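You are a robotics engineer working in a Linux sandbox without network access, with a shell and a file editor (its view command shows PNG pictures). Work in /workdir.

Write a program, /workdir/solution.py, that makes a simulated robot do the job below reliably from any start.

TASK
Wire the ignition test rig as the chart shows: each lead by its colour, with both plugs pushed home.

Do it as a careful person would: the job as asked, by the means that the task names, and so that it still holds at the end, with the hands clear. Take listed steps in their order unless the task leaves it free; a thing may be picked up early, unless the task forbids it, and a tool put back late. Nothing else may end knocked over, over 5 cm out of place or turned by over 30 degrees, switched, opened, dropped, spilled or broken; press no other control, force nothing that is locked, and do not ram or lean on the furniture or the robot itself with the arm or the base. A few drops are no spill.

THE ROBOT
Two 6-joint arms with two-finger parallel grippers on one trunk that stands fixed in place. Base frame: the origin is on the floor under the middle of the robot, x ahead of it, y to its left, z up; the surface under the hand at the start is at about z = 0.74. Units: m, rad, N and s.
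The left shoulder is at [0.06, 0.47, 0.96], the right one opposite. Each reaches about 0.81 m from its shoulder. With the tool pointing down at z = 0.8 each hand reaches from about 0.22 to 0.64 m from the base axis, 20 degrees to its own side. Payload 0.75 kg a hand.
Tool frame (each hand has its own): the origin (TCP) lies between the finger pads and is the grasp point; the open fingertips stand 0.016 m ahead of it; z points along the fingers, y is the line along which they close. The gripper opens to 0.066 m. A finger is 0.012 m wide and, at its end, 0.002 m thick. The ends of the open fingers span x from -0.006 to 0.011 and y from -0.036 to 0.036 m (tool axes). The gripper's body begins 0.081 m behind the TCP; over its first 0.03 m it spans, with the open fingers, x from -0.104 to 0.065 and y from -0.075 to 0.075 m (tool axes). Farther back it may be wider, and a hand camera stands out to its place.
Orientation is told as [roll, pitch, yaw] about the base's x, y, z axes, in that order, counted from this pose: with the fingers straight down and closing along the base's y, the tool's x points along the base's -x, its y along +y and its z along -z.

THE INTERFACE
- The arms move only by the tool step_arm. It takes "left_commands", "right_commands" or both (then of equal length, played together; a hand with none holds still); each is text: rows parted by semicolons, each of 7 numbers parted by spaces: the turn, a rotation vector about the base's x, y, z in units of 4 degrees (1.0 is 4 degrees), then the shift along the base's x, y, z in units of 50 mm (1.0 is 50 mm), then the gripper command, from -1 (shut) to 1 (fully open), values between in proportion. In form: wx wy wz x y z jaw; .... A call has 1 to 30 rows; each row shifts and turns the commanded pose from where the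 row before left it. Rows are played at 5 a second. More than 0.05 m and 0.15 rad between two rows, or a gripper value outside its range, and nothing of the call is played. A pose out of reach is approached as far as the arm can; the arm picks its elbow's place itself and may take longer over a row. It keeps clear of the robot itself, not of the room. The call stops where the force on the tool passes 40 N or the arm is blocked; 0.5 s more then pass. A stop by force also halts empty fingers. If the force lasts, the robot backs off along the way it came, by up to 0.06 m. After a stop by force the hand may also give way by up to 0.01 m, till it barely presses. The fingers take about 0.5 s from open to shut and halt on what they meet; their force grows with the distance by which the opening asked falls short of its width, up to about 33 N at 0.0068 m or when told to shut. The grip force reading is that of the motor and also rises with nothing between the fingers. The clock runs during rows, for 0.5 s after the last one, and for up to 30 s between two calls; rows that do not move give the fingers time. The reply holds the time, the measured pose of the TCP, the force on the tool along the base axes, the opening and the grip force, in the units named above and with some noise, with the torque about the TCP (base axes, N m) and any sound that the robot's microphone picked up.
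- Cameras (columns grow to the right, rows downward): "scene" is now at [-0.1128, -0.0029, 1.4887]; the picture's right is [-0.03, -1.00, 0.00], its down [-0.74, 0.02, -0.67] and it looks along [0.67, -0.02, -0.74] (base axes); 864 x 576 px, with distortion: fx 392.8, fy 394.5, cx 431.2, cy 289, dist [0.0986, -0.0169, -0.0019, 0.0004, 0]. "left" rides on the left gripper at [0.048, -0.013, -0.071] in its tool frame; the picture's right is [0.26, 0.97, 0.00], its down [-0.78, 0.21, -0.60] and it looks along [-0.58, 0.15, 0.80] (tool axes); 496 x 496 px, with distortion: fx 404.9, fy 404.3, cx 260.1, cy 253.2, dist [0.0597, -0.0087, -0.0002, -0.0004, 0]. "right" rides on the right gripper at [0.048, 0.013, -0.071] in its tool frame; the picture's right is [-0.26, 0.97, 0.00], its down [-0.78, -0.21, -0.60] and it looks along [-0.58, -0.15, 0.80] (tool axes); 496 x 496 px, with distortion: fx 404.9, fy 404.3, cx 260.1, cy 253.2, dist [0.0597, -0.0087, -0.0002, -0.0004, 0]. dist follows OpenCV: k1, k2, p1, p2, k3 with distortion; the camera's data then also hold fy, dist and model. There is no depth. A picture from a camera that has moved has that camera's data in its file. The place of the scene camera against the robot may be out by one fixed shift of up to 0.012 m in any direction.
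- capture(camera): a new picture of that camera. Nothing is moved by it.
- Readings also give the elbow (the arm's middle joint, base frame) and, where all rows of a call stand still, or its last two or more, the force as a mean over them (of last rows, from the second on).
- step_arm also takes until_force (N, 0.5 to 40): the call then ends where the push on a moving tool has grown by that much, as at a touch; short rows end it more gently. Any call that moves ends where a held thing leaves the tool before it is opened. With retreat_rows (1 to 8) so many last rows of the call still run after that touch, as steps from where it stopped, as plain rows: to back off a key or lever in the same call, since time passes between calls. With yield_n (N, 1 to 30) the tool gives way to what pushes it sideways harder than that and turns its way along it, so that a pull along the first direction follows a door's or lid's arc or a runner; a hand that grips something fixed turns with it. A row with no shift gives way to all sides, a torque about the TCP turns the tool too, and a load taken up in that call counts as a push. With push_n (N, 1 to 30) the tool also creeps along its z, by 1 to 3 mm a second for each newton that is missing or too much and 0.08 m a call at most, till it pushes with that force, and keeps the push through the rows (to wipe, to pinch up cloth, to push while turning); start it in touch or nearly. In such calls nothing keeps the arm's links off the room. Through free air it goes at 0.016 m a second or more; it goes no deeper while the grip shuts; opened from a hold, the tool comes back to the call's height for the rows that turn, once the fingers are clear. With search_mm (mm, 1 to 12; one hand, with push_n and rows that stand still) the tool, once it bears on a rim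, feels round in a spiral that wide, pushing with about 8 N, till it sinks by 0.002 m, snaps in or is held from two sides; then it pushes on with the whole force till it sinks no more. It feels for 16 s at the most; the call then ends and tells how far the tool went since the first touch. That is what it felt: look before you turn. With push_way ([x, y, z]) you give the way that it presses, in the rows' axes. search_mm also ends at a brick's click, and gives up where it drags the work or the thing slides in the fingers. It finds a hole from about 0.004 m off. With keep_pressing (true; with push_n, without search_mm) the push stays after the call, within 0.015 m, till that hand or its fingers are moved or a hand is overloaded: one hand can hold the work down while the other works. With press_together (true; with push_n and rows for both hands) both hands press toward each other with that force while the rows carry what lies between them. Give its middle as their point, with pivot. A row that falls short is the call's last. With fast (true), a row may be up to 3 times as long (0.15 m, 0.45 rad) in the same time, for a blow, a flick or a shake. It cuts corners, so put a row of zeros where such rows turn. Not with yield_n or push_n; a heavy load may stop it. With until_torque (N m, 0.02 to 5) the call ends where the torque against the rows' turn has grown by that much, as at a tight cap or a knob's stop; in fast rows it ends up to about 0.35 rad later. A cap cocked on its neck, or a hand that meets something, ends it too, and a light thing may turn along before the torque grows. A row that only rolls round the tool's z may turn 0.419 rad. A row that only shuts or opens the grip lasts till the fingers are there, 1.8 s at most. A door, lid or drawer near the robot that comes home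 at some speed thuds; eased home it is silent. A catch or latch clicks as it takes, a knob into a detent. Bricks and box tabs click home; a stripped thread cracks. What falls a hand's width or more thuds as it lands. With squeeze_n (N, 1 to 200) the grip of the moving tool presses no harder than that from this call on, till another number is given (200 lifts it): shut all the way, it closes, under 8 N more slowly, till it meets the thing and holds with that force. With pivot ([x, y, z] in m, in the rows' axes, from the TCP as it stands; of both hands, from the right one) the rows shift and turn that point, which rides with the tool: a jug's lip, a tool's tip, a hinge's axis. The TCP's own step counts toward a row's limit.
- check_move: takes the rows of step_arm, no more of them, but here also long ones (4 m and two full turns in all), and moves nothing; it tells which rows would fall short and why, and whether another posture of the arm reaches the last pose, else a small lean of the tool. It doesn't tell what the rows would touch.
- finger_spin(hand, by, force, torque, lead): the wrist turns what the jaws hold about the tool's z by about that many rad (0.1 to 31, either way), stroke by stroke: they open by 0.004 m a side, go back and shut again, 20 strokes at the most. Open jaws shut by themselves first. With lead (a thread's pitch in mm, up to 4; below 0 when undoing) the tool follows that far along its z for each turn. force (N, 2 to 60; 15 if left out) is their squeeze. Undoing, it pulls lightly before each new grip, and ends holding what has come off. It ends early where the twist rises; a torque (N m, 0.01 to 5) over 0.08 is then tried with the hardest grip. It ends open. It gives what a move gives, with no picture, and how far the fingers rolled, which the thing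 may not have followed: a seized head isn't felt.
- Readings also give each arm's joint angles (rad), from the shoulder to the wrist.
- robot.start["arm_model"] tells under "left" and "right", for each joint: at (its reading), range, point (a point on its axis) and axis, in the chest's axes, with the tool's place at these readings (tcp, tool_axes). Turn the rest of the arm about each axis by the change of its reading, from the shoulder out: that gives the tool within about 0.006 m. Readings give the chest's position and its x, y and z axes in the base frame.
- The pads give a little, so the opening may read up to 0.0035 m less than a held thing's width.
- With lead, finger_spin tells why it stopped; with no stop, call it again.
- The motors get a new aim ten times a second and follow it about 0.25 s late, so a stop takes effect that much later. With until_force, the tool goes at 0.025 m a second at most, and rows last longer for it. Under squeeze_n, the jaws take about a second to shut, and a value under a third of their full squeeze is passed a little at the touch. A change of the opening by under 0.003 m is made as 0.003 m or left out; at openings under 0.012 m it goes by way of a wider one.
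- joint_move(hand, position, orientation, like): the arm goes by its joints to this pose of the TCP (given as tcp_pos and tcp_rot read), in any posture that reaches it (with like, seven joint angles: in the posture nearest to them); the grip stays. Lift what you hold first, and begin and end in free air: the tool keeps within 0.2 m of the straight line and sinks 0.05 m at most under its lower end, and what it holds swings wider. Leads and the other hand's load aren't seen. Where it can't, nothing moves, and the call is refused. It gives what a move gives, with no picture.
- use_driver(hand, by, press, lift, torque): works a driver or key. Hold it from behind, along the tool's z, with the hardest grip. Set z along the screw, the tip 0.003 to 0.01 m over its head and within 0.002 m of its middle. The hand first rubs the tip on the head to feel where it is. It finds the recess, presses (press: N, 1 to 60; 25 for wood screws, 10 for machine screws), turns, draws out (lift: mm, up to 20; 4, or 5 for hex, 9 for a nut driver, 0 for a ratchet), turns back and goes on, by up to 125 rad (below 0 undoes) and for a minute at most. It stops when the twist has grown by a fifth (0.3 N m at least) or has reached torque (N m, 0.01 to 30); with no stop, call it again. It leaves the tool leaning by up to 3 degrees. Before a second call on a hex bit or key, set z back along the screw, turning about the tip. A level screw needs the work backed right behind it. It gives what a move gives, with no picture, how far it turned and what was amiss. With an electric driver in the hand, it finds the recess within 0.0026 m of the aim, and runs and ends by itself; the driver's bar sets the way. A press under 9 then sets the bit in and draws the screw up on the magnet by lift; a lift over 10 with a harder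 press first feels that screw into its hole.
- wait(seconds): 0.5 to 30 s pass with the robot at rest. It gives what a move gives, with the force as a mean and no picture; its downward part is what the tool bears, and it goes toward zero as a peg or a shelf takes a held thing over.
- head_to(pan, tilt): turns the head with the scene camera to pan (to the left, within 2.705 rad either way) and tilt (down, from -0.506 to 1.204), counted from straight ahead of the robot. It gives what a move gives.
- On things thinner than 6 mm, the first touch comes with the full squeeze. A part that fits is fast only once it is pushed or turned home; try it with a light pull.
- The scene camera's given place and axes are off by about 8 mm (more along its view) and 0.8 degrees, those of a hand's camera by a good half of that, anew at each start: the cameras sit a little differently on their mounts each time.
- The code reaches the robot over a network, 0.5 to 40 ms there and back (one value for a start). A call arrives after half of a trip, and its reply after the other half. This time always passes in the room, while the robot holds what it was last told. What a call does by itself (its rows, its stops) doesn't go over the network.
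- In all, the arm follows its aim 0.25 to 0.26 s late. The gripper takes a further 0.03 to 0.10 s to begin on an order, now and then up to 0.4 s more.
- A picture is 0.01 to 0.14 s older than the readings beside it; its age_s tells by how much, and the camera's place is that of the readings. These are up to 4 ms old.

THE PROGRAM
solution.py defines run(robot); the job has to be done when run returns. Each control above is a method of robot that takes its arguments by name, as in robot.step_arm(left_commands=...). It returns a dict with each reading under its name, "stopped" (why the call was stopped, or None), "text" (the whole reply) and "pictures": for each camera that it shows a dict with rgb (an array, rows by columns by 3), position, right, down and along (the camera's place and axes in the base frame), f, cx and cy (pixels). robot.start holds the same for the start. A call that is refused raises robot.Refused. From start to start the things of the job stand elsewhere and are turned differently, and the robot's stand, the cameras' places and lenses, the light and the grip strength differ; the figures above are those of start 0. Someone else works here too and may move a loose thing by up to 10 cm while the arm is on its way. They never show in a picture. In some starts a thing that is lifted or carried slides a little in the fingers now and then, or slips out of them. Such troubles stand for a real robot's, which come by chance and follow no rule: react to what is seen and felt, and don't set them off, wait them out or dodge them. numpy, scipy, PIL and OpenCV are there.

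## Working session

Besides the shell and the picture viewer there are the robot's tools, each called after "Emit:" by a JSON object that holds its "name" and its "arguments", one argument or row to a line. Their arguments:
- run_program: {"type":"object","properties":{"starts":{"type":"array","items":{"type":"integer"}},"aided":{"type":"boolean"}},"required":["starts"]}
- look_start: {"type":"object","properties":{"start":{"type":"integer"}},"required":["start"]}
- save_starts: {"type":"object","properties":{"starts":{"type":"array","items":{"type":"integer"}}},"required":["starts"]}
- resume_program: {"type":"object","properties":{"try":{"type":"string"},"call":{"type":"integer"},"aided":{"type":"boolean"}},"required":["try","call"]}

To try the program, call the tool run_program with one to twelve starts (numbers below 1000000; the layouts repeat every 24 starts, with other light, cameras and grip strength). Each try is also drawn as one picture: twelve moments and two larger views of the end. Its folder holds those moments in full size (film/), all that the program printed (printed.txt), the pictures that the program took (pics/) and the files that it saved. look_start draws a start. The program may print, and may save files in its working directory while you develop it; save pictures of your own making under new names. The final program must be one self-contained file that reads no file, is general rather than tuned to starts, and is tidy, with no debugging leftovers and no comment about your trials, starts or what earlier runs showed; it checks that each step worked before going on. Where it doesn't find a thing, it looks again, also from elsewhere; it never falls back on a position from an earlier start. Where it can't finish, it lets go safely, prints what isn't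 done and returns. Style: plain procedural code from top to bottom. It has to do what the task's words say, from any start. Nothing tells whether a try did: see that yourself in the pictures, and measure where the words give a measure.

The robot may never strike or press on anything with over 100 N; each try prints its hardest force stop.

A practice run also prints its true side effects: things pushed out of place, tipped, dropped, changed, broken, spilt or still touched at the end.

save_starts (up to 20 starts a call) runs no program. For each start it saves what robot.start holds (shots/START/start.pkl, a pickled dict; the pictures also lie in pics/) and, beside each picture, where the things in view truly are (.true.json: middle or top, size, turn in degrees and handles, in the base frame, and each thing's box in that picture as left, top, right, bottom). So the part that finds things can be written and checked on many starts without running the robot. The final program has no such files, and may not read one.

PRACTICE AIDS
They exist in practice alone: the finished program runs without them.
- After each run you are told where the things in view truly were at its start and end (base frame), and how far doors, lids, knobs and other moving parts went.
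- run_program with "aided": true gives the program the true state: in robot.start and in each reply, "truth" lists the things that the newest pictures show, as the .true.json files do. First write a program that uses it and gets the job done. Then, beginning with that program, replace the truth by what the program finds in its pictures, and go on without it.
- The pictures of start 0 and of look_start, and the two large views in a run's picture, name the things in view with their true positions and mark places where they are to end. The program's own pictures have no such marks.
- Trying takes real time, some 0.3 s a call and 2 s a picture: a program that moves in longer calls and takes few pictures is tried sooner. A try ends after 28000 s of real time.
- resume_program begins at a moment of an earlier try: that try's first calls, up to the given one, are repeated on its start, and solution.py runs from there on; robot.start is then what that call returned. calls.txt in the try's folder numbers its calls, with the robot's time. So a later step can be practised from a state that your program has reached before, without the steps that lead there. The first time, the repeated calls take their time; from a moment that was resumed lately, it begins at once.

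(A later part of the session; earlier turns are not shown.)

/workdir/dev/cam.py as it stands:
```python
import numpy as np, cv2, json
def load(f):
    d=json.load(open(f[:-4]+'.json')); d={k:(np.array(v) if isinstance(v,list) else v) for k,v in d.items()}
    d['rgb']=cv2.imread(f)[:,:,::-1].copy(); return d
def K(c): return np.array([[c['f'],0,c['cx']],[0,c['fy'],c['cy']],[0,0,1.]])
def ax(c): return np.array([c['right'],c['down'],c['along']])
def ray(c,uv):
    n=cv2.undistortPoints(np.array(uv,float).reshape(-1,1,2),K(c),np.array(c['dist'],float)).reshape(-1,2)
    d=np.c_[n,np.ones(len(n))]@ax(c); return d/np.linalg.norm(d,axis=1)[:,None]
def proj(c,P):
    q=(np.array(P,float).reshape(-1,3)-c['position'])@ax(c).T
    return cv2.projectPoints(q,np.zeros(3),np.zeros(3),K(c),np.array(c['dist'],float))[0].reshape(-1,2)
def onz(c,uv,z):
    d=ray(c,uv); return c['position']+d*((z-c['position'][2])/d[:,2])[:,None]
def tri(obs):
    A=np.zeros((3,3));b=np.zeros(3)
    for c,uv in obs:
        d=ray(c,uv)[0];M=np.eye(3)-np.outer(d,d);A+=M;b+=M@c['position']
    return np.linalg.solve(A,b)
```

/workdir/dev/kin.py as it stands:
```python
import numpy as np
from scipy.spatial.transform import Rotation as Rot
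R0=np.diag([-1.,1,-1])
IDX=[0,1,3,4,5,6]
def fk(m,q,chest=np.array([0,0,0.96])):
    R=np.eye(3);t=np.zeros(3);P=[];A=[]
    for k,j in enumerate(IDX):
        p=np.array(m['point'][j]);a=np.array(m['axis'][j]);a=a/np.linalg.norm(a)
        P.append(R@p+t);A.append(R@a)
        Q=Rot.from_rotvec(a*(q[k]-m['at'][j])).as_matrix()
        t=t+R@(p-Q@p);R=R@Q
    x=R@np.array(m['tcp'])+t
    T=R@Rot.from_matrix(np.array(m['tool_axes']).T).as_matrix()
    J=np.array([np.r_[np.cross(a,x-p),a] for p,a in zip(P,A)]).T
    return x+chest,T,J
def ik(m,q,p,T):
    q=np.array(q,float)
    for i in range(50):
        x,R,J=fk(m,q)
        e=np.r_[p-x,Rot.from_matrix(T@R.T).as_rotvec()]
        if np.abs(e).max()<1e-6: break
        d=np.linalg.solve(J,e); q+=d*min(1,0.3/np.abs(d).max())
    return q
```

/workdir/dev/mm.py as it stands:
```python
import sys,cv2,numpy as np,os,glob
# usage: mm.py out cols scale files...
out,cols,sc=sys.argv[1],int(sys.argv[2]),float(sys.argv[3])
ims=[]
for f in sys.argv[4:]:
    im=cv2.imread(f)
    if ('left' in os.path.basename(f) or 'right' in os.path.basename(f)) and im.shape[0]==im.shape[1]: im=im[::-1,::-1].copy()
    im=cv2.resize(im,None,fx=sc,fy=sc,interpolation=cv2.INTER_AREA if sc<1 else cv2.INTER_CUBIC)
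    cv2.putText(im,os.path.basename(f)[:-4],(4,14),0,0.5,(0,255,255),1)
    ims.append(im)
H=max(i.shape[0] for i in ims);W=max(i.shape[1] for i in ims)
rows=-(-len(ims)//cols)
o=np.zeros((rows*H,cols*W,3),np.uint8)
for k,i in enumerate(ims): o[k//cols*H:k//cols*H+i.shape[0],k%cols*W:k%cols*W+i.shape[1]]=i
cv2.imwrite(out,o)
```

```bash
cd /workdir; ls . runs/005_start0 runs/005_start0/pics; python3 -c "import matplotlib; print(matplotlib.__version__)"; cat > dev/t2.py <<'E'
import pickle,sys,glob
from kin import *
np.set_printoptions(precision=1,suppress=True,linewidth=200)
f=glob.glob('../runs/005_start0/**/log.pkl',recursive=True)+glob.glob('../log.pkl')
M,log=pickle.load(open(f[0],'rb'))
m=M['left']
q0=None
for tag,h,c,r in log:
    if not tag: continue
    q=np.array(r['left_joint angles'])[IDX]
    qc=ik(m,q,*c)
    if q0 is None: q0=qc; print(q0.tolist())
    x,R,J=fk(m,q)
    tau=J.T@np.r_[r['left_force'],r['left_torque']]
    j=int(tag[1])
    print(tag,'%5.1f %5.1f %5.2f'%((qc-q0)[j]*1e3,(q-q0)[j]*1e3,tau[j]),end=' | ' if (log.index((tag,h,c,r)) if False else 0) else ' | ')
    cnt=globals().get('cnt',0)+1
    if cnt%6==0: print((q-qc)*1e3,(x-r['left_tcp_pos'])*1e3)
E
cd dev; python3 t2.py; cd ../runs/005_start0/pics; python3 /workdir/dev/mm.py /workdir/dev/a.png 2 1 $(ls *.png | grep -v ^000)
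```

```text
.:
dev
pics
runs
shots
solution.py
start0

runs/005_start0:
calls.txt
film
film.png
log.pkl
pics
printed.txt
solution.py

runs/005_start0/pics:
000_left.json
000_left.png
000_right.json
000_right.png
000_scene.json
000_scene.png
325_scene.json
325_scene.png
327_right.json
327_right.png
329_right.json
329_right.png
[0.9252545164868337, 0.5316554604717971, 1.553487278176698, -0.30562942339304405, 0.8951974122205809, 1.0930980855048498]
j0   0.0  -7.3 -0.09 | j0   4.0  -2.3  0.25 | j0   8.0   3.7  0.29 | j0  12.0   4.7 -0.05 | j0  16.0   8.7 -0.14 | j0  20.0  15.7 -0.12 | [ -4.3 -14.7  20.5   7.6 -14.2  -4.1] [-0.6 -0.3 -0.4]
j0  24.0  18.7 -0.13 | j0  28.0  23.7 -0.25 | j0  32.0  27.7 -0.14 | j0  36.0  32.7  0.15 | j0  40.0  36.7 -0.70 | j0  44.0  39.7 -0.50 | [ -4.3 -14.7  22.5  -1.4 -15.2  -2.1] [-0.1  0.3 -0.4]
j0  40.0  41.7 -0.16 | j0  36.0  37.7  0.26 | j0  32.0  32.7  0.02 | j0  28.0  29.7  0.08 | j0  24.0  23.7 -0.11 | j0  20.0  20.7  0.61 | [  0.7 -13.7  20.5   1.6 -14.2  -6.1] [-0.1 -0.2  0.1]
j0  16.0  16.7 -0.42 | j0  12.0  13.7 -0.43 | j0   8.0   8.7  0.03 | j0   4.0   6.7 -0.19 | j0   0.0  -0.3 -0.09 | j0  -4.0  -5.3 -0.29 | [ -1.3 -11.7  20.5   3.6 -14.2  -9.1] [ 0.2  0.2 -0. ]
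j0  -8.0  -9.3  0.18 | j0 -12.0  -9.3  0.31 | j0 -16.0 -12.3  0.12 | j0 -20.0 -21.3  0.03 | j0 -24.0 -24.3  0.55 | j0 -28.0 -30.3  0.29 | [ -2.3 -11.7  20.5   3.6 -15.2  -9.1] [0.3 0.3 0.5]
j0 -32.0 -30.3 -0.04 | j0 -36.0 -33.3  0.33 | j0 -40.0 -38.3  0.10 | j0 -44.0 -42.3  0.47 | j0 -48.0 -47.3  0.35 | j0 -52.0 -52.3 -0.03 | [ -0.3  -9.7  20.5   3.6 -10.2  -6.1] [ 0.1 -0.2 -0.2]
j0 -48.0 -52.3 -0.46 | j0 -44.0 -47.3 -0.04 | j0 -40.0 -44.3  0.02 | j0 -36.0 -38.3 -0.40 | j0 -32.0 -33.3 -0.63 | j0 -28.0 -33.3  0.20 | [ -5.3  -9.7  20.5   5.6 -10.2  -4.1] [-0.1 -0.4 -0.1]
j0 -24.0 -28.3  0.14 | j0 -20.0 -23.3 -0.35 | j0 -16.0 -17.3 -0.78 | j0 -12.0 -17.3  0.14 | j0  -8.0 -10.3 -0.31 | j0  -4.0  -3.3 -0.35 | [  0.7 -11.7  22.5  -3.4 -12.2   4.9] [-0.1 -0.2  0.2]
j1   4.0  -9.7 -0.81 | j1   8.0  -9.7 -2.24 | j1  12.0  -7.7 -1.37 | j1  16.0  -6.7 -2.02 | j1  20.0   0.3 -1.27 | j1  24.0   4.3 -0.79 | [ -1.3 -19.7  26.5  -1.4 -21.2  -2.1] [0.4 0.2 0.1]
j1  28.0  13.3  0.49 | j1  32.0  13.3 -1.21 | j1  36.0  16.3 -0.68 | j1  40.0  23.3  0.50 | j1  44.0  27.3 -0.11 | j1  48.0  27.3 -1.31 | [ -1.3 -20.7  26.5   1.6 -17.2  -2.1] [ 0.2  0.4 -0.1]
j1  44.0  28.3 -0.06 | j1  40.0  28.3  0.46 | j1  36.0  28.3  0.16 | j1  32.0  28.3  0.83 | j1  28.0  27.3  0.76 | j1  24.0  27.3  1.94 | [ -1.3   3.3  26.5  -1.4 -10.2  -0.1] [-0.4  0.6 -0.4]
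j1  20.0  27.3  1.50 | j1  16.0  27.3  1.96 | j1  12.0  27.3  2.77 | j1   8.0  20.3  0.98 | j1   4.0  18.3  2.39 | j1  -0.0  16.3  2.15 | [ -1.3  16.3  22.5   0.6 -10.2   0.9] [-0.2  0.2 -0.3]
j1  -4.0  13.3  2.76 | j1  -8.0   4.3  1.22 | j1 -12.0   2.3  1.87 | j1 -16.0  -0.7  1.41 | j1 -20.0  -4.7  2.17 | j1 -24.0 -11.7  0.53 | [ -1.3  12.3  20.5  -3.4 -12.2   0.9] [0.2 0.  0.7]
j1 -28.0 -13.7  1.98 | j1 -32.0 -14.7  2.82 | j1 -36.0 -23.7  1.20 | j1 -40.0 -25.7  1.83 | j1 -44.0 -28.7  1.92 | j1 -48.0 -32.7  1.99 | [ -1.3  15.3  20.5   1.6 -10.2  -0.1] [ 0.1  0.1 -0.4]
j1 -44.0 -34.7  0.89 | j1 -40.0 -34.7  0.03 | j1 -36.0 -34.7  0.59 | j1 -32.0 -34.7 -0.66 | j1 -28.0 -34.7 -0.93 | j1 -24.0 -34.7 -0.23 | [ -1.3 -10.7  22.5   1.6 -14.2  -6.1] [ 0.1 -0.1  0.3]
j1 -20.0 -34.7 -0.84 | j1 -16.0 -34.7 -1.69 | j1 -12.0 -28.7 -0.76 | j1  -8.0 -27.7 -0.82 | j1  -4.0 -25.7 -1.51 | j1   0.0 -18.7 -0.88 | [ -1.3 -18.7  24.5  -1.4 -17.2  -0.1] [-0.5  0.1 -0.5]
j2   4.0  27.5 -2.34 | j2   8.0  27.5  0.60 | j2  12.0  33.5 -1.97 | j2  16.0  39.5 -1.94 | j2  20.0  41.5 -0.42 | j2  24.0  41.5 -1.51 | [ -1.3 -16.7  17.5   1.6 -17.2  -0.1] [ 0.1 -0.1  0.3]
j2  28.0  43.5 -1.00 | j2  32.0  48.5 -1.67 | j2  36.0  53.5 -1.62 | j2  40.0  60.5 -1.64 | j2  44.0  60.5 -0.35 | j2  48.0  60.5 -1.12 | [ -1.3 -14.7  12.5   0.6 -12.2  -2.1] [-0.3 -0.3 -0.3]
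j2  44.0  60.5  0.32 | j2  40.0  60.5  1.65 | j2  36.0  60.5  1.99 | j2  32.0  60.5  2.97 | j2  28.0  53.5  2.98 | j2  24.0  53.5  2.99 | [ -1.3 -14.7  29.5  -1.4  -8.2  -0.1] [-0.3 -0.  -0.1]
j2  20.0  52.5  2.29 | j2  16.0  45.5  2.75 | j2  12.0  38.5  2.79 | j2   8.0  38.5  1.81 | j2   4.0  33.5  2.51 | j2  -0.0  26.5  2.29 | [ -1.3 -13.7  26.5   3.6 -10.2  -6.1] [-0.2 -0.1 -0.2]
j2  -4.0  19.5  2.44 | j2  -8.0  19.5  2.98 | j2 -12.0  13.5  3.02 | j2 -16.0  10.5  3.09 | j2 -20.0   3.5  3.19 | j2 -24.0   1.5  2.53 | [ -1.3 -13.7  25.5   3.6  -7.2  -2.1] [-0.  -0.3  0.6]
j2 -28.0  -5.5  2.22 | j2 -32.0  -7.5  2.76 | j2 -36.0  -8.5  1.64 | j2 -40.0 -14.5  2.81 | j2 -44.0 -17.5  0.04 | j2 -48.0 -21.5  2.94 | [ -1.3 -11.7  26.5   0.6 -10.2  -0.1] [-0.2  0.1 -0.3]
j2 -44.0 -22.5  1.07 | j2 -40.0 -22.5 -0.85 | j2 -36.0 -21.5 -1.53 | j2 -32.0 -15.5 -1.82 | j2 -28.0 -14.5 -1.01 | j2 -24.0  -5.5 -1.41 | [ -1.3 -11.7  18.5  -5.4 -14.2   4.9] [ 0.2 -0.4  0.6]
j2 -20.0  -1.5 -2.13 | j2 -16.0   1.5 -1.73 | j2 -12.0   1.5 -0.76 | j2  -8.0   6.5 -2.13 | j2  -4.0  13.5 -1.95 | j2  -0.0  13.5 -1.63 | [ -1.3 -11.7  13.5   1.6 -14.2  -4.1] [ 0.4 -0.4  0.8]
j3   6.0   1.6 -0.18 | j3  12.0  14.6 -0.10 | j3  18.0  14.6 -0.08 | j3  24.0  17.6 -0.18 | j3  30.0  29.6 -0.13 | j3  36.0  33.6 -0.26 | [ -1.3  -9.7  19.5  -2.4 -12.2  -2.1] [-0.  -0.  -0.4]
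j3  42.0  36.6 -0.10 | j3  48.0  43.6 -0.07 | j3  54.0  48.6 -0.08 | j3  60.0  55.6 -0.03 | j3  66.0  61.6 -0.12 | j3  72.0  68.6 -0.21 | [ -1.3  -9.7  22.5  -3.4 -15.2  -2.1] [-0.1  0.2 -0.4]
j3  66.0  69.6  0.01 | j3  60.0  62.6 -0.01 | j3  54.0  59.6 -0.02 | j3  48.0  57.6  0.16 | j3  42.0  38.6  0.04 | j3  36.0  40.6 -0.06 | [ -1.3  -9.7  22.5   4.6 -12.2  -2.1] [ 0.   0.2 -0.1]
j3  30.0  36.6  0.28 | j3  24.0  29.6 -0.00 | j3  18.0  21.6  0.12 | j3  12.0  17.6  0.11 | j3   6.0   3.6  0.07 | j3  -0.0   3.6  0.08 | [ -1.3  -9.7  20.5   3.6 -10.2   0.9] [ 0.3 -0.1  0.3]
j3  -6.0   0.6  0.25 | j3 -12.0 -13.4  0.01 | j3 -18.0 -13.4  0.07 | j3 -24.0 -17.4  0.01 | j3 -30.0 -29.4  0.04 | j3 -36.0 -31.4 -0.07 | [ -1.3  -9.7  20.5   4.6 -10.2  -2.1] [ 0.2 -0.1  0.2]
j3 -42.0 -34.4  0.27 | j3 -48.0 -48.4  0.27 | j3 -54.0 -48.4  0.11 | j3 -60.0 -52.4  0.07 | j3 -66.0 -64.4  0.09 | j3 -72.0 -66.4 -0.02 | [ -1.3  -9.7  20.5   5.6 -15.2  -7.1] [ 0.1 -0.1  0.4]
j3 -66.0 -66.4 -0.04 | j3 -60.0 -64.4 -0.11 | j3 -54.0 -59.4 -0.19 | j3 -48.0 -50.4 -0.11 | j3 -42.0 -43.4 -0.20 | j3 -36.0 -38.4 -0.11 | [ -1.3  -9.7  22.5  -2.4 -15.2  -4.1] [ 0.1 -0.1  0.2]
j3 -30.0 -33.4 -0.01 | j3 -24.0 -29.4 -0.17 | j3 -18.0 -22.4 -0.16 | j3 -12.0 -17.4 -0.08 | j3  -6.0 -10.4  0.07 | j3  -0.0  -3.4 -0.16 | [ -1.3  -9.7  22.5  -3.4 -14.2   0.9] [ 0.2 -0.1  0.4]
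j4   6.0 -14.2 -0.37 | j4  12.0  -5.2 -0.04 | j4  18.0   1.8  0.27 | j4  24.0   6.8 -0.35 | j4  30.0  13.8 -0.18 | j4  36.0  22.8  0.21 | [ -1.3  -9.7  22.5  -3.4 -13.2   0.9] [0.  0.3 0.3]
j4  42.0  26.8 -0.40 | j4  48.0  27.8 -1.30 | j4  54.0  36.8  0.41 | j4  60.0  36.8 -1.14 | j4  66.0  45.8 -0.35 | j4  72.0  57.8  0.91 | [ -1.3  -9.7  26.5  -1.4 -14.2  -4.1] [ 0.1 -0.1 -0. ]
j4  66.0  53.8  0.53 | j4  60.0  52.8  1.68 | j4  54.0  43.8  0.69 | j4  48.0  34.8 -0.16 | j4  42.0  34.8  0.66 | j4  36.0  29.8  0.85 | [-1.3 -9.7 22.5  5.6 -6.2 -7.1] [-0.  -0.3  0.4]
j4  30.0  19.8  0.14 | j4  24.0  19.8  1.40 | j4  18.0  10.8  1.33 | j4  12.0   3.8  0.91 | j4   6.0  -8.2 -0.66 | j4   0.0  -8.2  0.35 | [-1.3 -7.7 22.5  0.6 -8.2 -0.1] [-0.5  0.  -0.8]
j4  -6.0 -21.2 -0.44 | j4 -12.0 -21.2  0.40 | j4 -18.0 -29.2 -0.14 | j4 -24.0 -29.2  0.42 | j4 -30.0 -38.2  0.01 | j4 -36.0 -38.2  1.93 | [-1.3 -7.7 20.5  3.6 -2.2 -4.1] [-0.1 -0.  -0.4]
j4 -42.0 -55.2 -0.35 | j4 -48.0 -55.2  0.37 | j4 -54.0 -64.2 -0.15 | j4 -60.0 -64.2  1.23 | j4 -66.0 -75.2  0.17 | j4 -72.0 -85.2 -0.22 | [ -1.3  -7.7  20.5   1.6 -13.2  -2.1] [-0.4 -0.  -0.3]
j4 -66.0 -80.2  0.56 | j4 -60.0 -76.2 -0.12 | j4 -54.0 -75.2 -0.72 | j4 -48.0 -68.2 -0.86 | j4 -42.0 -61.2 -0.79 | j4 -36.0 -57.2 -1.04 | [ -1.3  -7.7  22.5   0.6 -21.2  -0.1] [-0.2 -0.5 -0.3]
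j4 -30.0 -50.2 -0.75 | j4 -24.0 -45.2 -0.91 | j4 -18.0 -38.2  0.03 | j4 -12.0 -29.2 -0.27 | j4  -6.0 -21.2 -0.05 | j4   0.0 -12.2  0.51 | [ -1.3  -7.7  22.5   1.6 -12.2  -2.1] [-0.2 -0.  -0.3]
j5   6.0  -0.1  0.04 | j5  12.0   7.9  0.02 | j5  18.0   7.9  0.03 | j5  24.0  14.9 -0.02 | j5  30.0  25.9  0.03 | j5  36.0  35.9  0.04 | [ -1.3  -7.7  22.5  -1.4 -14.2  -0.1] [-0.3 -0.3 -0.5]
j5  42.0  35.9  0.02 | j5  48.0  47.9 -0.01 | j5  54.0  46.9 -0.00 | j5  60.0  54.9  0.04 | j5  66.0  68.9  0.07 | j5  72.0  68.9 -0.02 | [ -1.3  -7.7  22.5  -3.4 -12.2  -3.1] [-0.3  0.  -0.6]
j5  66.0  68.9  0.03 | j5  60.0  68.9  0.10 | j5  54.0  58.9  0.02 | j5  48.0  56.9  0.05 | j5  42.0  44.9  0.02 | j5  36.0  33.9 -0.03 | [ -1.3  -7.7  22.5   0.6 -12.2  -2.1] [-0.1  0.  -0.4]
j5  30.0  33.9 -0.04 | j5  24.0  32.9  0.06 | j5  18.0  21.9  0.08 | j5  12.0  21.9  0.07 | j5   6.0   2.9 -0.03 | j5   0.0   2.9 -0.01 | [ -1.3  -7.7  22.5   0.6 -12.2   2.9] [ 0.1  0.5 -0.3]
j5  -6.0  -0.1  0.04 | j5 -12.0 -11.1 -0.06 | j5 -18.0 -13.1  0.04 | j5 -24.0 -13.1  0.07 | j5 -30.0 -32.1 -0.03 | j5 -36.0 -34.1  0.09 | [ -1.3  -7.7  22.5   1.6 -17.2   1.9] [ 0.4  0.1 -0. ]
j5 -42.0 -35.1  0.05 | j5 -48.0 -48.1 -0.04 | j5 -54.0 -53.1  0.05 | j5 -60.0 -55.1  0.07 | j5 -66.0 -55.1  0.08 | j5 -72.0 -77.1 -0.03 | [ -1.3  -7.7  22.5   5.6 -12.2  -5.1] [ 0.1 -0.1 -0.1]
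j5 -66.0 -75.1  0.06 | j5 -60.0 -65.1  0.04 | j5 -54.0 -62.1  0.04 | j5 -48.0 -49.1  0.01 | j5 -42.0 -39.1  0.03 | j5 -36.0 -39.1  0.12 | [ -1.3  -7.7  22.5  -3.4 -12.2  -3.1] [ 0.   0.2 -0.2]
j5 -30.0 -39.1 -0.03 | j5 -24.0 -28.1  0.02 | j5 -18.0 -28.1  0.03 | j5 -12.0 -18.1  0.03 | j5  -6.0  -6.1 -0.00 | j5   0.0  -6.1  0.05 | [ -3.3  -7.7  22.5   0.6 -14.2  -6.1] [ 0.   0.2 -0.1]Traceback (most recent call last):
  File "<string>", line 1, in <module>
    import matplotlib; print(matplotlib.__version__)
    ^^^^^^^^^^^^^^^^^
ModuleNotFoundError: No module named 'matplotlib'
```

View /workdir/dev/a.png

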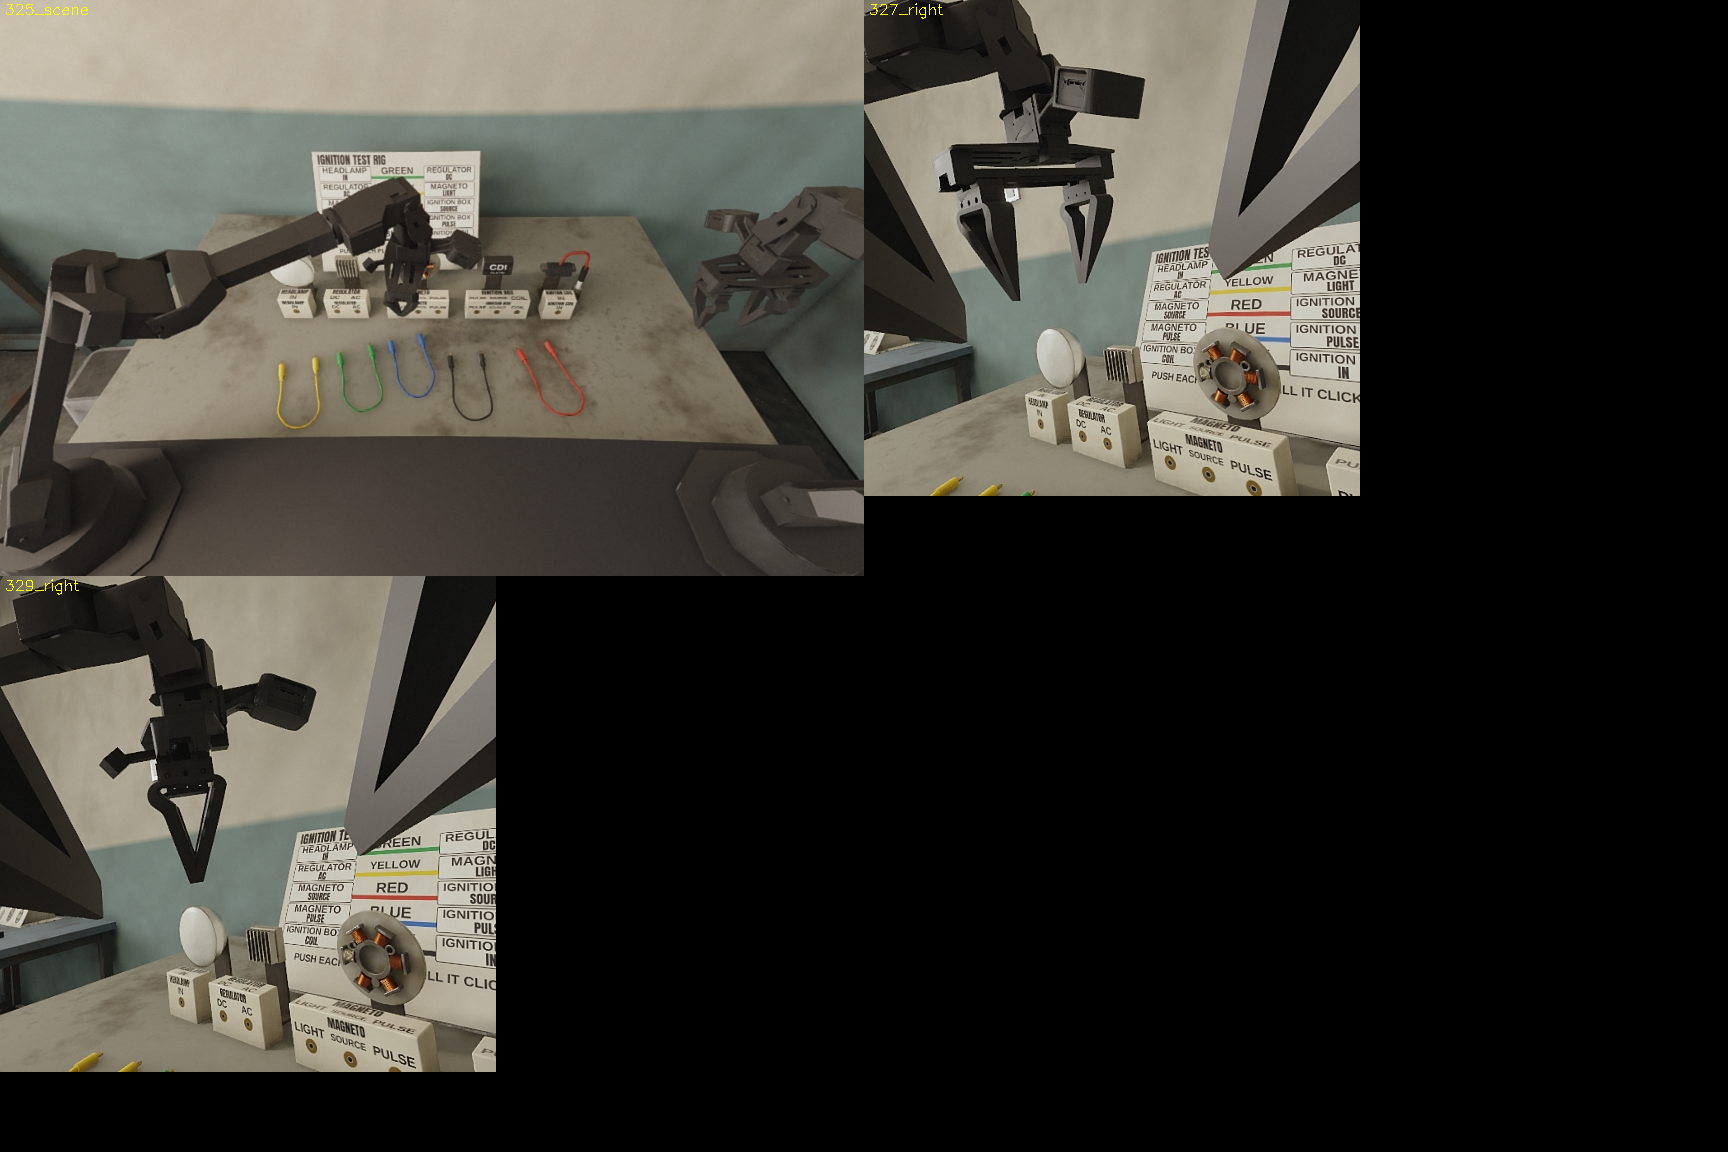

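```bash
cd /workdir/dev; cat > t3.py <<'E'
from cam import *
import pickle
def top(c,x0,x1,y0,y1,res,z=0.746):
    X,Y=np.meshgrid(np.arange(x1,x0,-res),np.arange(y1,y0,-res),indexing='ij')
    uv=proj(c,np.c_[X.ravel(),Y.ravel(),np.full(X.size,z)]).reshape(*X.shape,2).astype(np.float32)
    return cv2.remap(c['rgb'],uv[...,0],uv[...,1],cv2.INTER_CUBIC)
ims=[]
for s in range(24):
    d=pickle.load(open(f'../shots/{s}/start.pkl','rb'))
    c=d['pictures']['scene']
    print(s,c['f'],c['position'],d['pictures']['left']['f'],d['pictures']['left']['rgb'].shape,end=' ')
    for h in ('left','right'):
        from scipy.spatial.transform import Rotation as Rot
        T=Rot.from_euler('xyz',d[h+'_tcp_rot']).as_matrix()@np.diag([-1.,1,-1]); k=d['pictures'][h]
        print(np.round((k['position']-d[h+'_tcp_pos'])@T,3),np.round(k['along']@T,2),end=' ')
    print()
    ims.append(top(c,0.2,0.68,-0.45,0.55,0.0022)[:,:,::-1])
cv2.imwrite('a.png',np.vstack([np.hstack(ims[i:i+4]) for i in range(0,24,4)]))
E
python3 t3.py
```

```text
0 392.8 [-0.1128 -0.0029  1.4887] 404.9 (496, 496, 3) [ 0.047 -0.012 -0.071] [-0.58  0.15  0.8 ] [ 0.048  0.012 -0.071] [-0.58 -0.15  0.8 ] 
1 324.4 [-0.1292  0.0165  1.4716] 404.9 (496, 496, 3) [ 0.047 -0.013 -0.071] [-0.58  0.15  0.8 ] [ 0.048  0.013 -0.071] [-0.58 -0.15  0.8 ] 
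2 312.0 [-0.1318  0.0176  1.4695] 404.9 (496, 496, 3) [ 0.047 -0.013 -0.071] [-0.58  0.15  0.8 ] [ 0.049  0.013 -0.07 ] [-0.58 -0.15  0.8 ] 
3 374.2 [-0.1232  0.0033  1.476 ] 404.9 (496, 496, 3) [ 0.048 -0.014 -0.071] [-0.58  0.16  0.8 ] [ 0.049  0.013 -0.07 ] [-0.58 -0.15  0.8 ] 
4 421.7 [-0.114   0.0215  1.4904] 404.9 (496, 496, 3) [ 0.049 -0.013 -0.072] [-0.58  0.15  0.8 ] [ 0.049  0.013 -0.071] [-0.58 -0.15  0.8 ] 
5 399.0 [-0.1321 -0.0182  1.4693] 404.9 (496, 496, 3) [ 0.048 -0.014 -0.071] [-0.58  0.15  0.8 ] [ 0.049  0.013 -0.071] [-0.58 -0.15  0.8 ] 
6 307.2 [-0.1203  0.019   1.4816] 404.9 (496, 496, 3) [ 0.048 -0.013 -0.071] [-0.58  0.15  0.8 ] [ 0.048  0.013 -0.072] [-0.58 -0.15  0.8 ] 
7 370.6 [-0.1229  0.0017  1.4763] 404.9 (496, 496, 3) [ 0.047 -0.013 -0.071] [-0.58  0.15  0.8 ] [ 0.048  0.012 -0.071] [-0.58 -0.15  0.8 ] 
8 368.0 [-0.1271 -0.0326  1.4788] 404.9 (496, 496, 3) [ 0.048 -0.012 -0.071] [-0.58  0.15  0.8 ] [ 0.048  0.013 -0.071] [-0.58 -0.15  0.8 ] 
9 396.4 [-0.1132 -0.0075  1.4884] 404.9 (496, 496, 3) [ 0.048 -0.014 -0.071] [-0.58  0.15  0.8 ] [ 0.048  0.013 -0.071] [-0.58 -0.15  0.8 ] 
10 305.2 [-0.1306  0.0104  1.4694] 404.9 (496, 496, 3) [ 0.049 -0.013 -0.071] [-0.58  0.15  0.8 ] [ 0.049  0.013 -0.071] [-0.58 -0.15  0.8 ] 
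11 331.4 [-0.1178  0.0242  1.4862] 404.9 (496, 496, 3) [ 0.049 -0.013 -0.071] [-0.58  0.15  0.8 ] [ 0.048  0.013 -0.071] [-0.58 -0.15  0.8 ] 
12 320.4 [-0.1291 -0.0208  1.4727] 404.9 (496, 496, 3) [ 0.048 -0.011 -0.071] [-0.58  0.15  0.8 ] [ 0.047  0.013 -0.071] [-0.58 -0.15  0.8 ] 
13 370.6 [-0.1115  0.0158  1.4925] 404.9 (496, 496, 3) [ 0.048 -0.013 -0.071] [-0.58  0.15  0.8 ] [ 0.051  0.014 -0.069] [-0.58 -0.15  0.8 ] 
14 307.6 [-0.1305 -0.0129  1.4698] 404.9 (496, 496, 3) [ 0.047 -0.013 -0.071] [-0.58  0.15  0.8 ] [ 0.048  0.012 -0.071] [-0.58 -0.15  0.8 ] 
15 304.0 [-0.1365  0.0157  1.4652] 404.9 (496, 496, 3) [ 0.049 -0.013 -0.071] [-0.58  0.15  0.8 ] [ 0.048  0.013 -0.071] [-0.58 -0.15  0.8 ] 
16 337.0 [-0.1177  0.0111  1.483 ] 404.9 (496, 496, 3) [ 0.049 -0.012 -0.071] [-0.58  0.15  0.8 ] [ 0.048  0.013 -0.071] [-0.58 -0.15  0.8 ] 
17 343.7 [-0.1279  0.0139  1.4724] 404.9 (496, 496, 3) [ 0.049 -0.013 -0.071] [-0.58  0.15  0.8 ] [ 0.048  0.013 -0.071] [-0.58 -0.15  0.8 ] 
18 313.8 [-0.1171  0.0019  1.4829] 404.9 (496, 496, 3) [ 0.048 -0.013 -0.071] [-0.58  0.15  0.8 ] [ 0.047  0.012 -0.068] [-0.58 -0.15  0.8 ] 
19 323.6 [-0.1142 -0.0162  1.4887] 404.9 (496, 496, 3) [ 0.047 -0.013 -0.071] [-0.57  0.15  0.8 ] [ 0.048  0.013 -0.071] [-0.57 -0.15  0.8 ] 
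20 424.7 [-0.1235 -0.0107  1.4764] 404.9 (496, 496, 3) [ 0.049 -0.013 -0.071] [-0.58  0.15  0.8 ] [ 0.048  0.013 -0.071] [-0.58 -0.15  0.8 ] 
21 365.8 [-0.1219  0.0297  1.4833] 404.9 (496, 496, 3) [ 0.048 -0.012 -0.071] [-0.58  0.15  0.8 ] [ 0.048  0.012 -0.071] [-0.58 -0.15  0.8 ] 
22 307.4 [-0.1131  0.0242  1.4928] 404.9 (496, 496, 3) [ 0.047 -0.013 -0.071] [-0.58  0.15  0.8 ] [ 0.048  0.012 -0.072] [-0.58 -0.15  0.8 ] 
23 339.1 [-0.1232  0.0125  1.4769] 404.9 (496, 496, 3) [ 0.048 -0.012 -0.071] [-0.58  0.15  0.8 ] [ 0.048  0.013 -0.071] [-0.58 -0.15  0.8 ] 
```

View /workdir/dev/a.png

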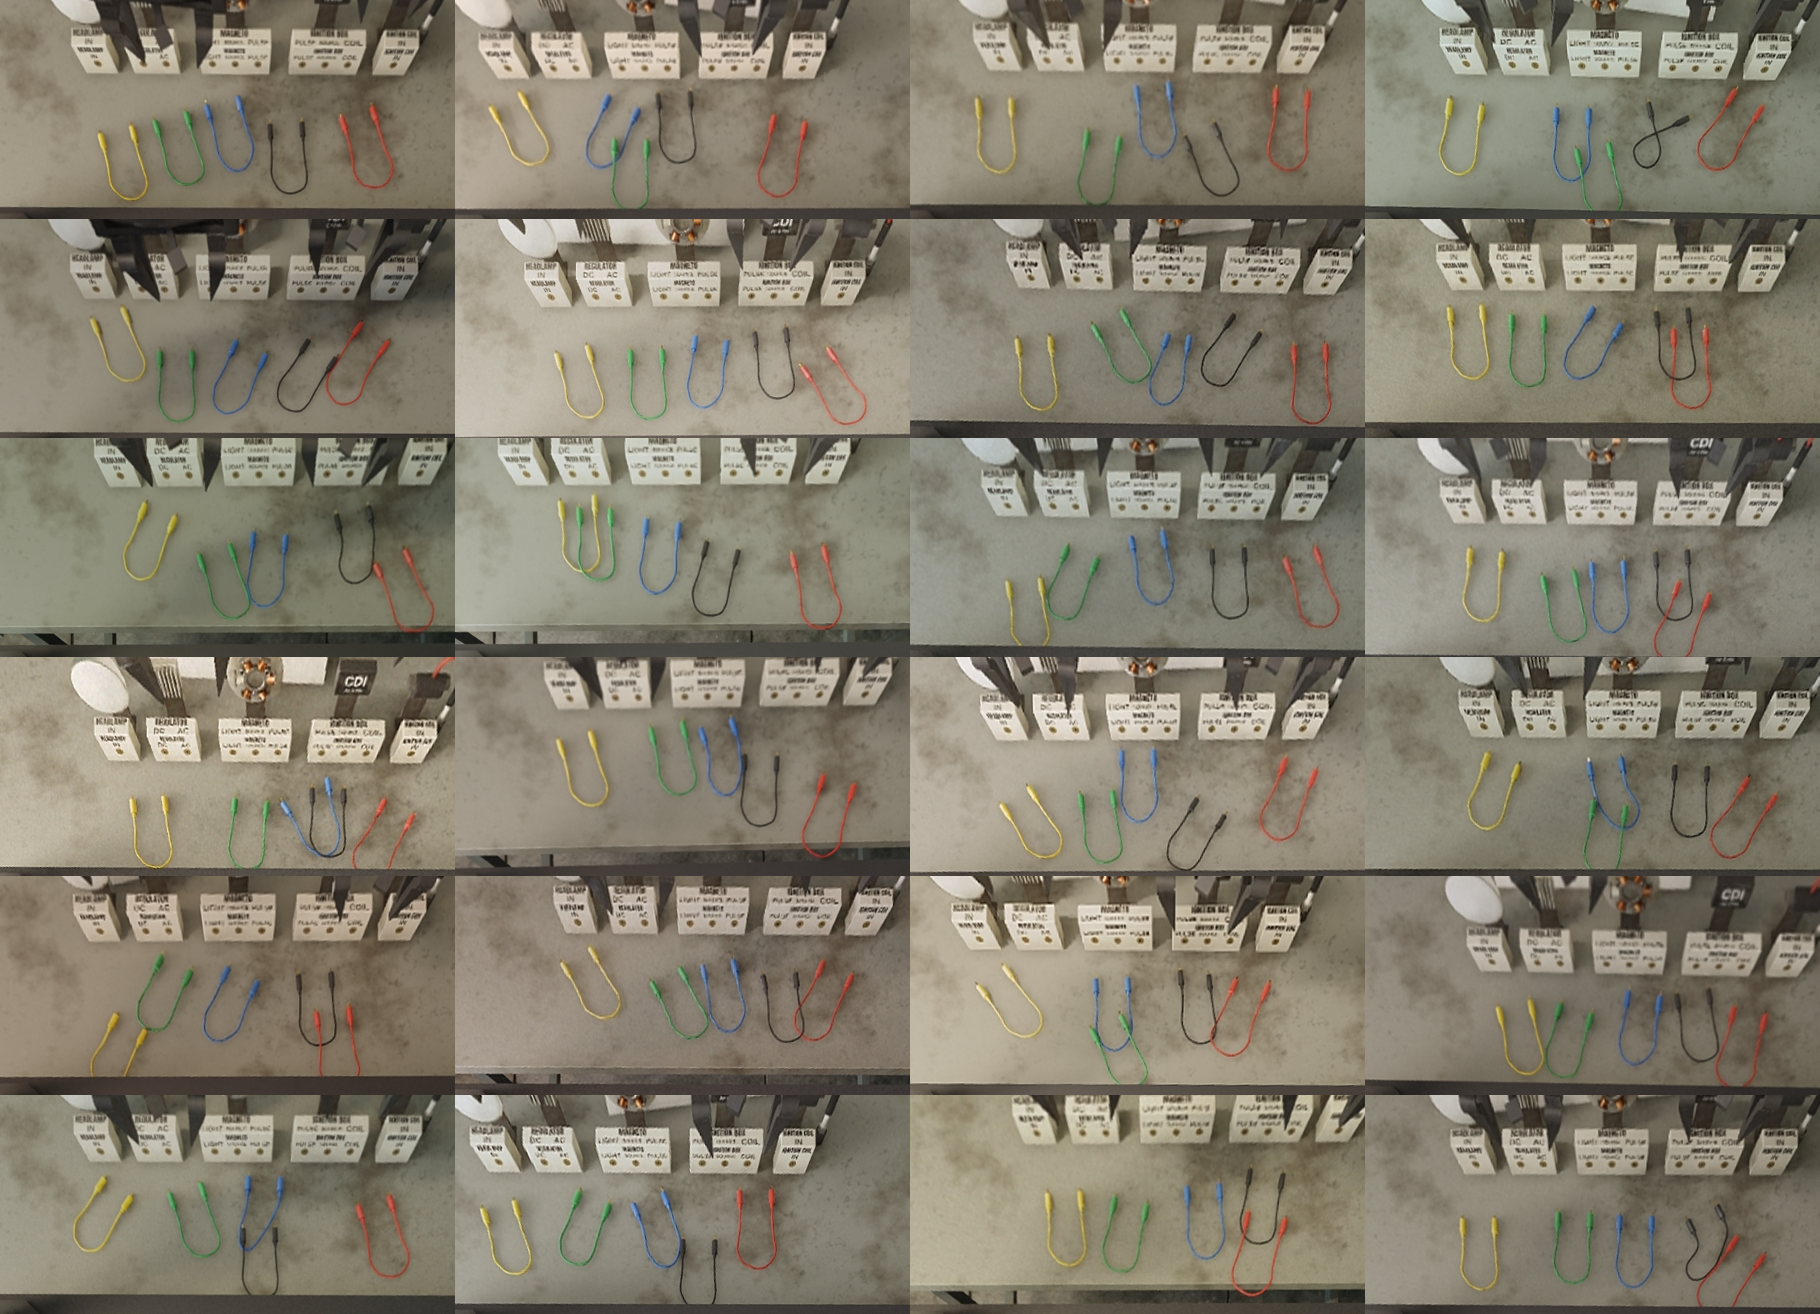

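```bash
cd /workdir/dev; cat > t4.py <<'E'
from cam import *
import pickle
np.set_printoptions(precision=2,suppress=True,linewidth=200)
def top(c,x0,x1,y0,y1,res,z=0.746):
    X,Y=np.meshgrid(np.arange(x1,x0,-res),np.arange(y1,y0,-res),indexing='ij')
    uv=proj(c,np.c_[X.ravel(),Y.ravel(),np.full(X.size,z)]).reshape(*X.shape,2).astype(np.float32)
    return cv2.remap(c['rgb'],uv[...,0],uv[...,1],cv2.INTER_CUBIC)
st={}
for s in range(24):
    d=pickle.load(open(f'../shots/{s}/start.pkl','rb'))
    c=d['pictures']['scene']
    im=top(c,0.22,0.56,-0.45,0.55,0.001).astype(np.float32)
    bg=np.median(im[100:].reshape(-1,3),0)
    n=cv2.GaussianBlur(im,(0,0),2)/bg
    for t in json.load(open(f'../shots/{s}/pics/000_scene.true.json'))['things']:
        if 'plug' in t['name']:
            i,j=int((0.56-t['centre'][0])*1000),int((0.55-t['centre'][1])*1000)
            w=n[max(i-18,0):i+18,j-18:j+18].reshape(-1,3)
            col=t['name'].split()[0]
            sc={'red':w[:,0]-w[:,1],'green':w[:,1]-w[:,0],'blue':w[:,2]-w[:,0],'yellow':w[:,0]+w[:,1]-2*w[:,2],'black':-w.sum(1)}[col]
            st.setdefault(col,[]).append(w[np.argsort(-sc)[:60]].mean(0))
for k,v in st.items():
    v=np.array(v); m=v.mean(1)
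    a=(v[:,0]-v[:,1])/m; b=((v[:,0]+v[:,1])/2-v[:,2])/m
    a2=(v[:,0]-(v[:,1]+v[:,2])/2)/m;b2=(v[:,1]-v[:,2])*0.866/m
    print(k,v.mean(0),v.std(0),'hue',np.percentile(np.degrees(np.arctan2(b2,a2)),[0,50,100]),'sat',np.percentile(np.hypot(a2,b2),[0,50,100]),'val',np.percentile(m,[0,50,100]))
E
python3 t4.py; python3 -c "
import cv2,numpy as np
P='../runs/004_start0/pics/'
a=cv2.imread(P+'011_left.png')[::-1,::-1][300:480,110:230]
b=cv2.imread(P+'049_right.png')[::-1,::-1][316:496,90:210]
c=cv2.imread(P+'047_right.png')[::-1,::-1][300:480,100:220]
d=cv2.imread(P+'014_left.png')[::-1,::-1][150:330,220:340]
cv2.imwrite('a.png',cv2.resize(np.hstack([a,b,c,d]),None,fx=4,fy=4,interpolation=cv2.INTER_CUBIC))"
```

```text
green [0.62 1.14 0.8 ] [0.07 0.09 0.1 ] hue [129.96 140.94 149.01] sat [0.42 0.55 0.62] val [0.68 0.85 1.06]
yellow [1.32 1.24 0.6 ] [0.11 0.11 0.1 ] hue [50.51 53.96 55.5 ] sat [0.38 0.64 0.85] val [0.87 1.04 1.34]
red [1.32 0.6  0.56] [0.09 0.08 0.09] hue [0.71 2.87 4.77] sat [0.52 0.92 1.17] val [0.64 0.81 0.98]
blue [0.62 0.91 1.44] [0.08 0.09 0.11] hue [-143.47 -140.55 -137.9 ] sat [0.55 0.73 0.87] val [0.81 0.99 1.2 ]
black [0.43 0.41 0.4 ] [0.07 0.07 0.07] hue [-118.57   15.03  100.15] sat [0.02 0.05 0.39] val [0.31 0.41 0.68]
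```

View /workdir/dev/a.png

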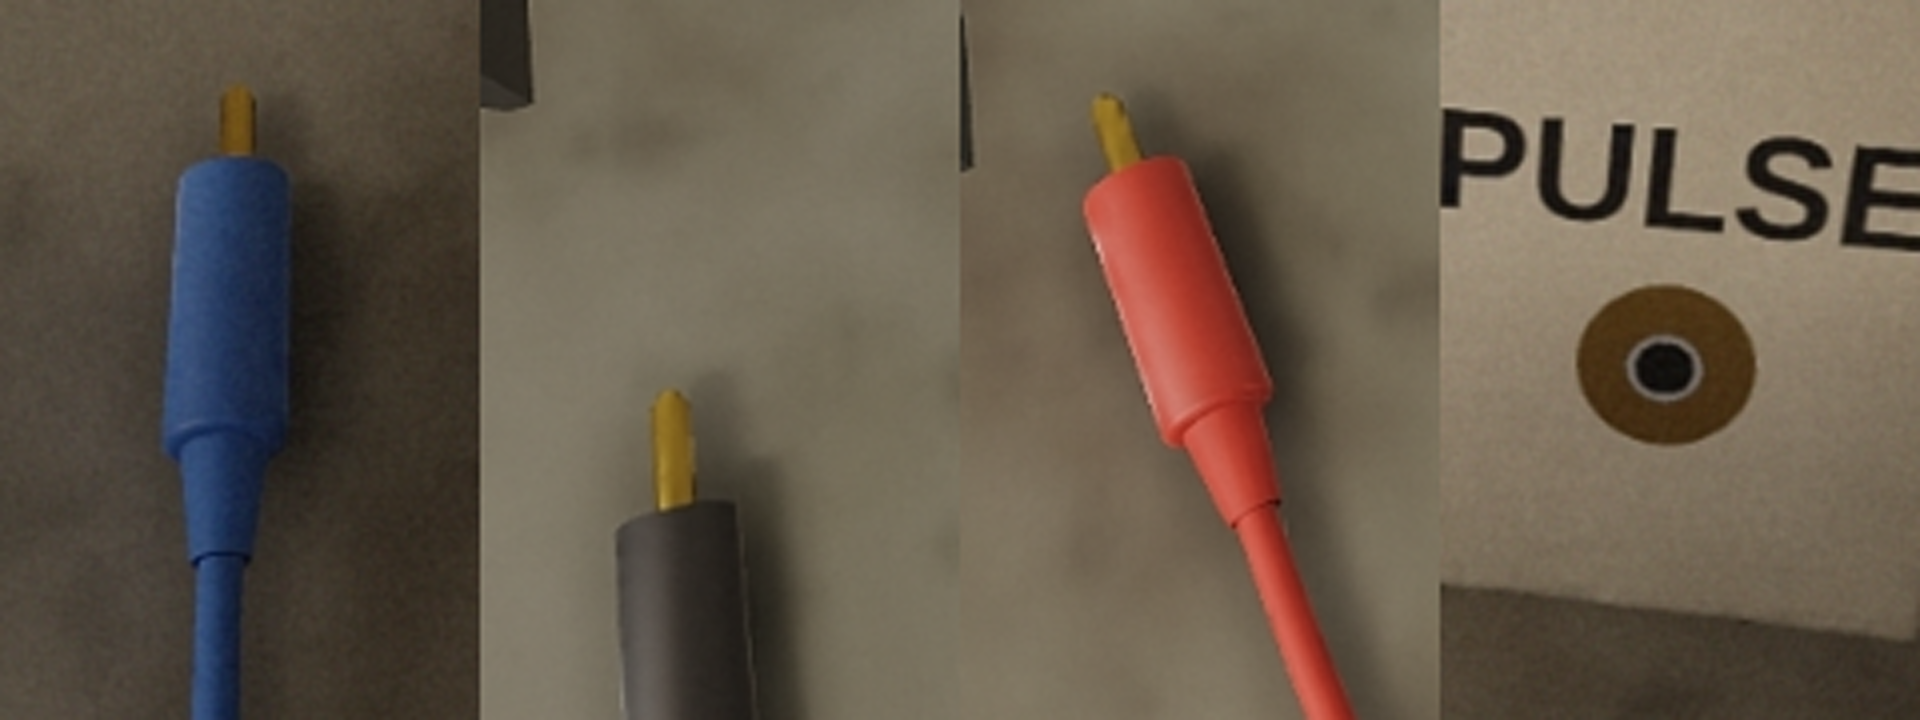

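```bash
cd /workdir/dev; python3 -c "
import cv2,numpy as np,pickle
ims=[]
for h in ('left','right'):
  for s in range(12):
    d=pickle.load(open(f'../shots/{s}/start.pkl','rb'))
    ims.append(d['pictures'][h]['rgb'][::-1,::-1,::-1][170:440])
o=np.vstack([np.hstack(ims[i:i+4]) for i in range(0,24,4)])
cv2.imwrite('a.png',cv2.resize(o,None,fx=0.9,fy=0.9,interpolation=cv2.INTER_AREA))"
```

```text
(no output)
```

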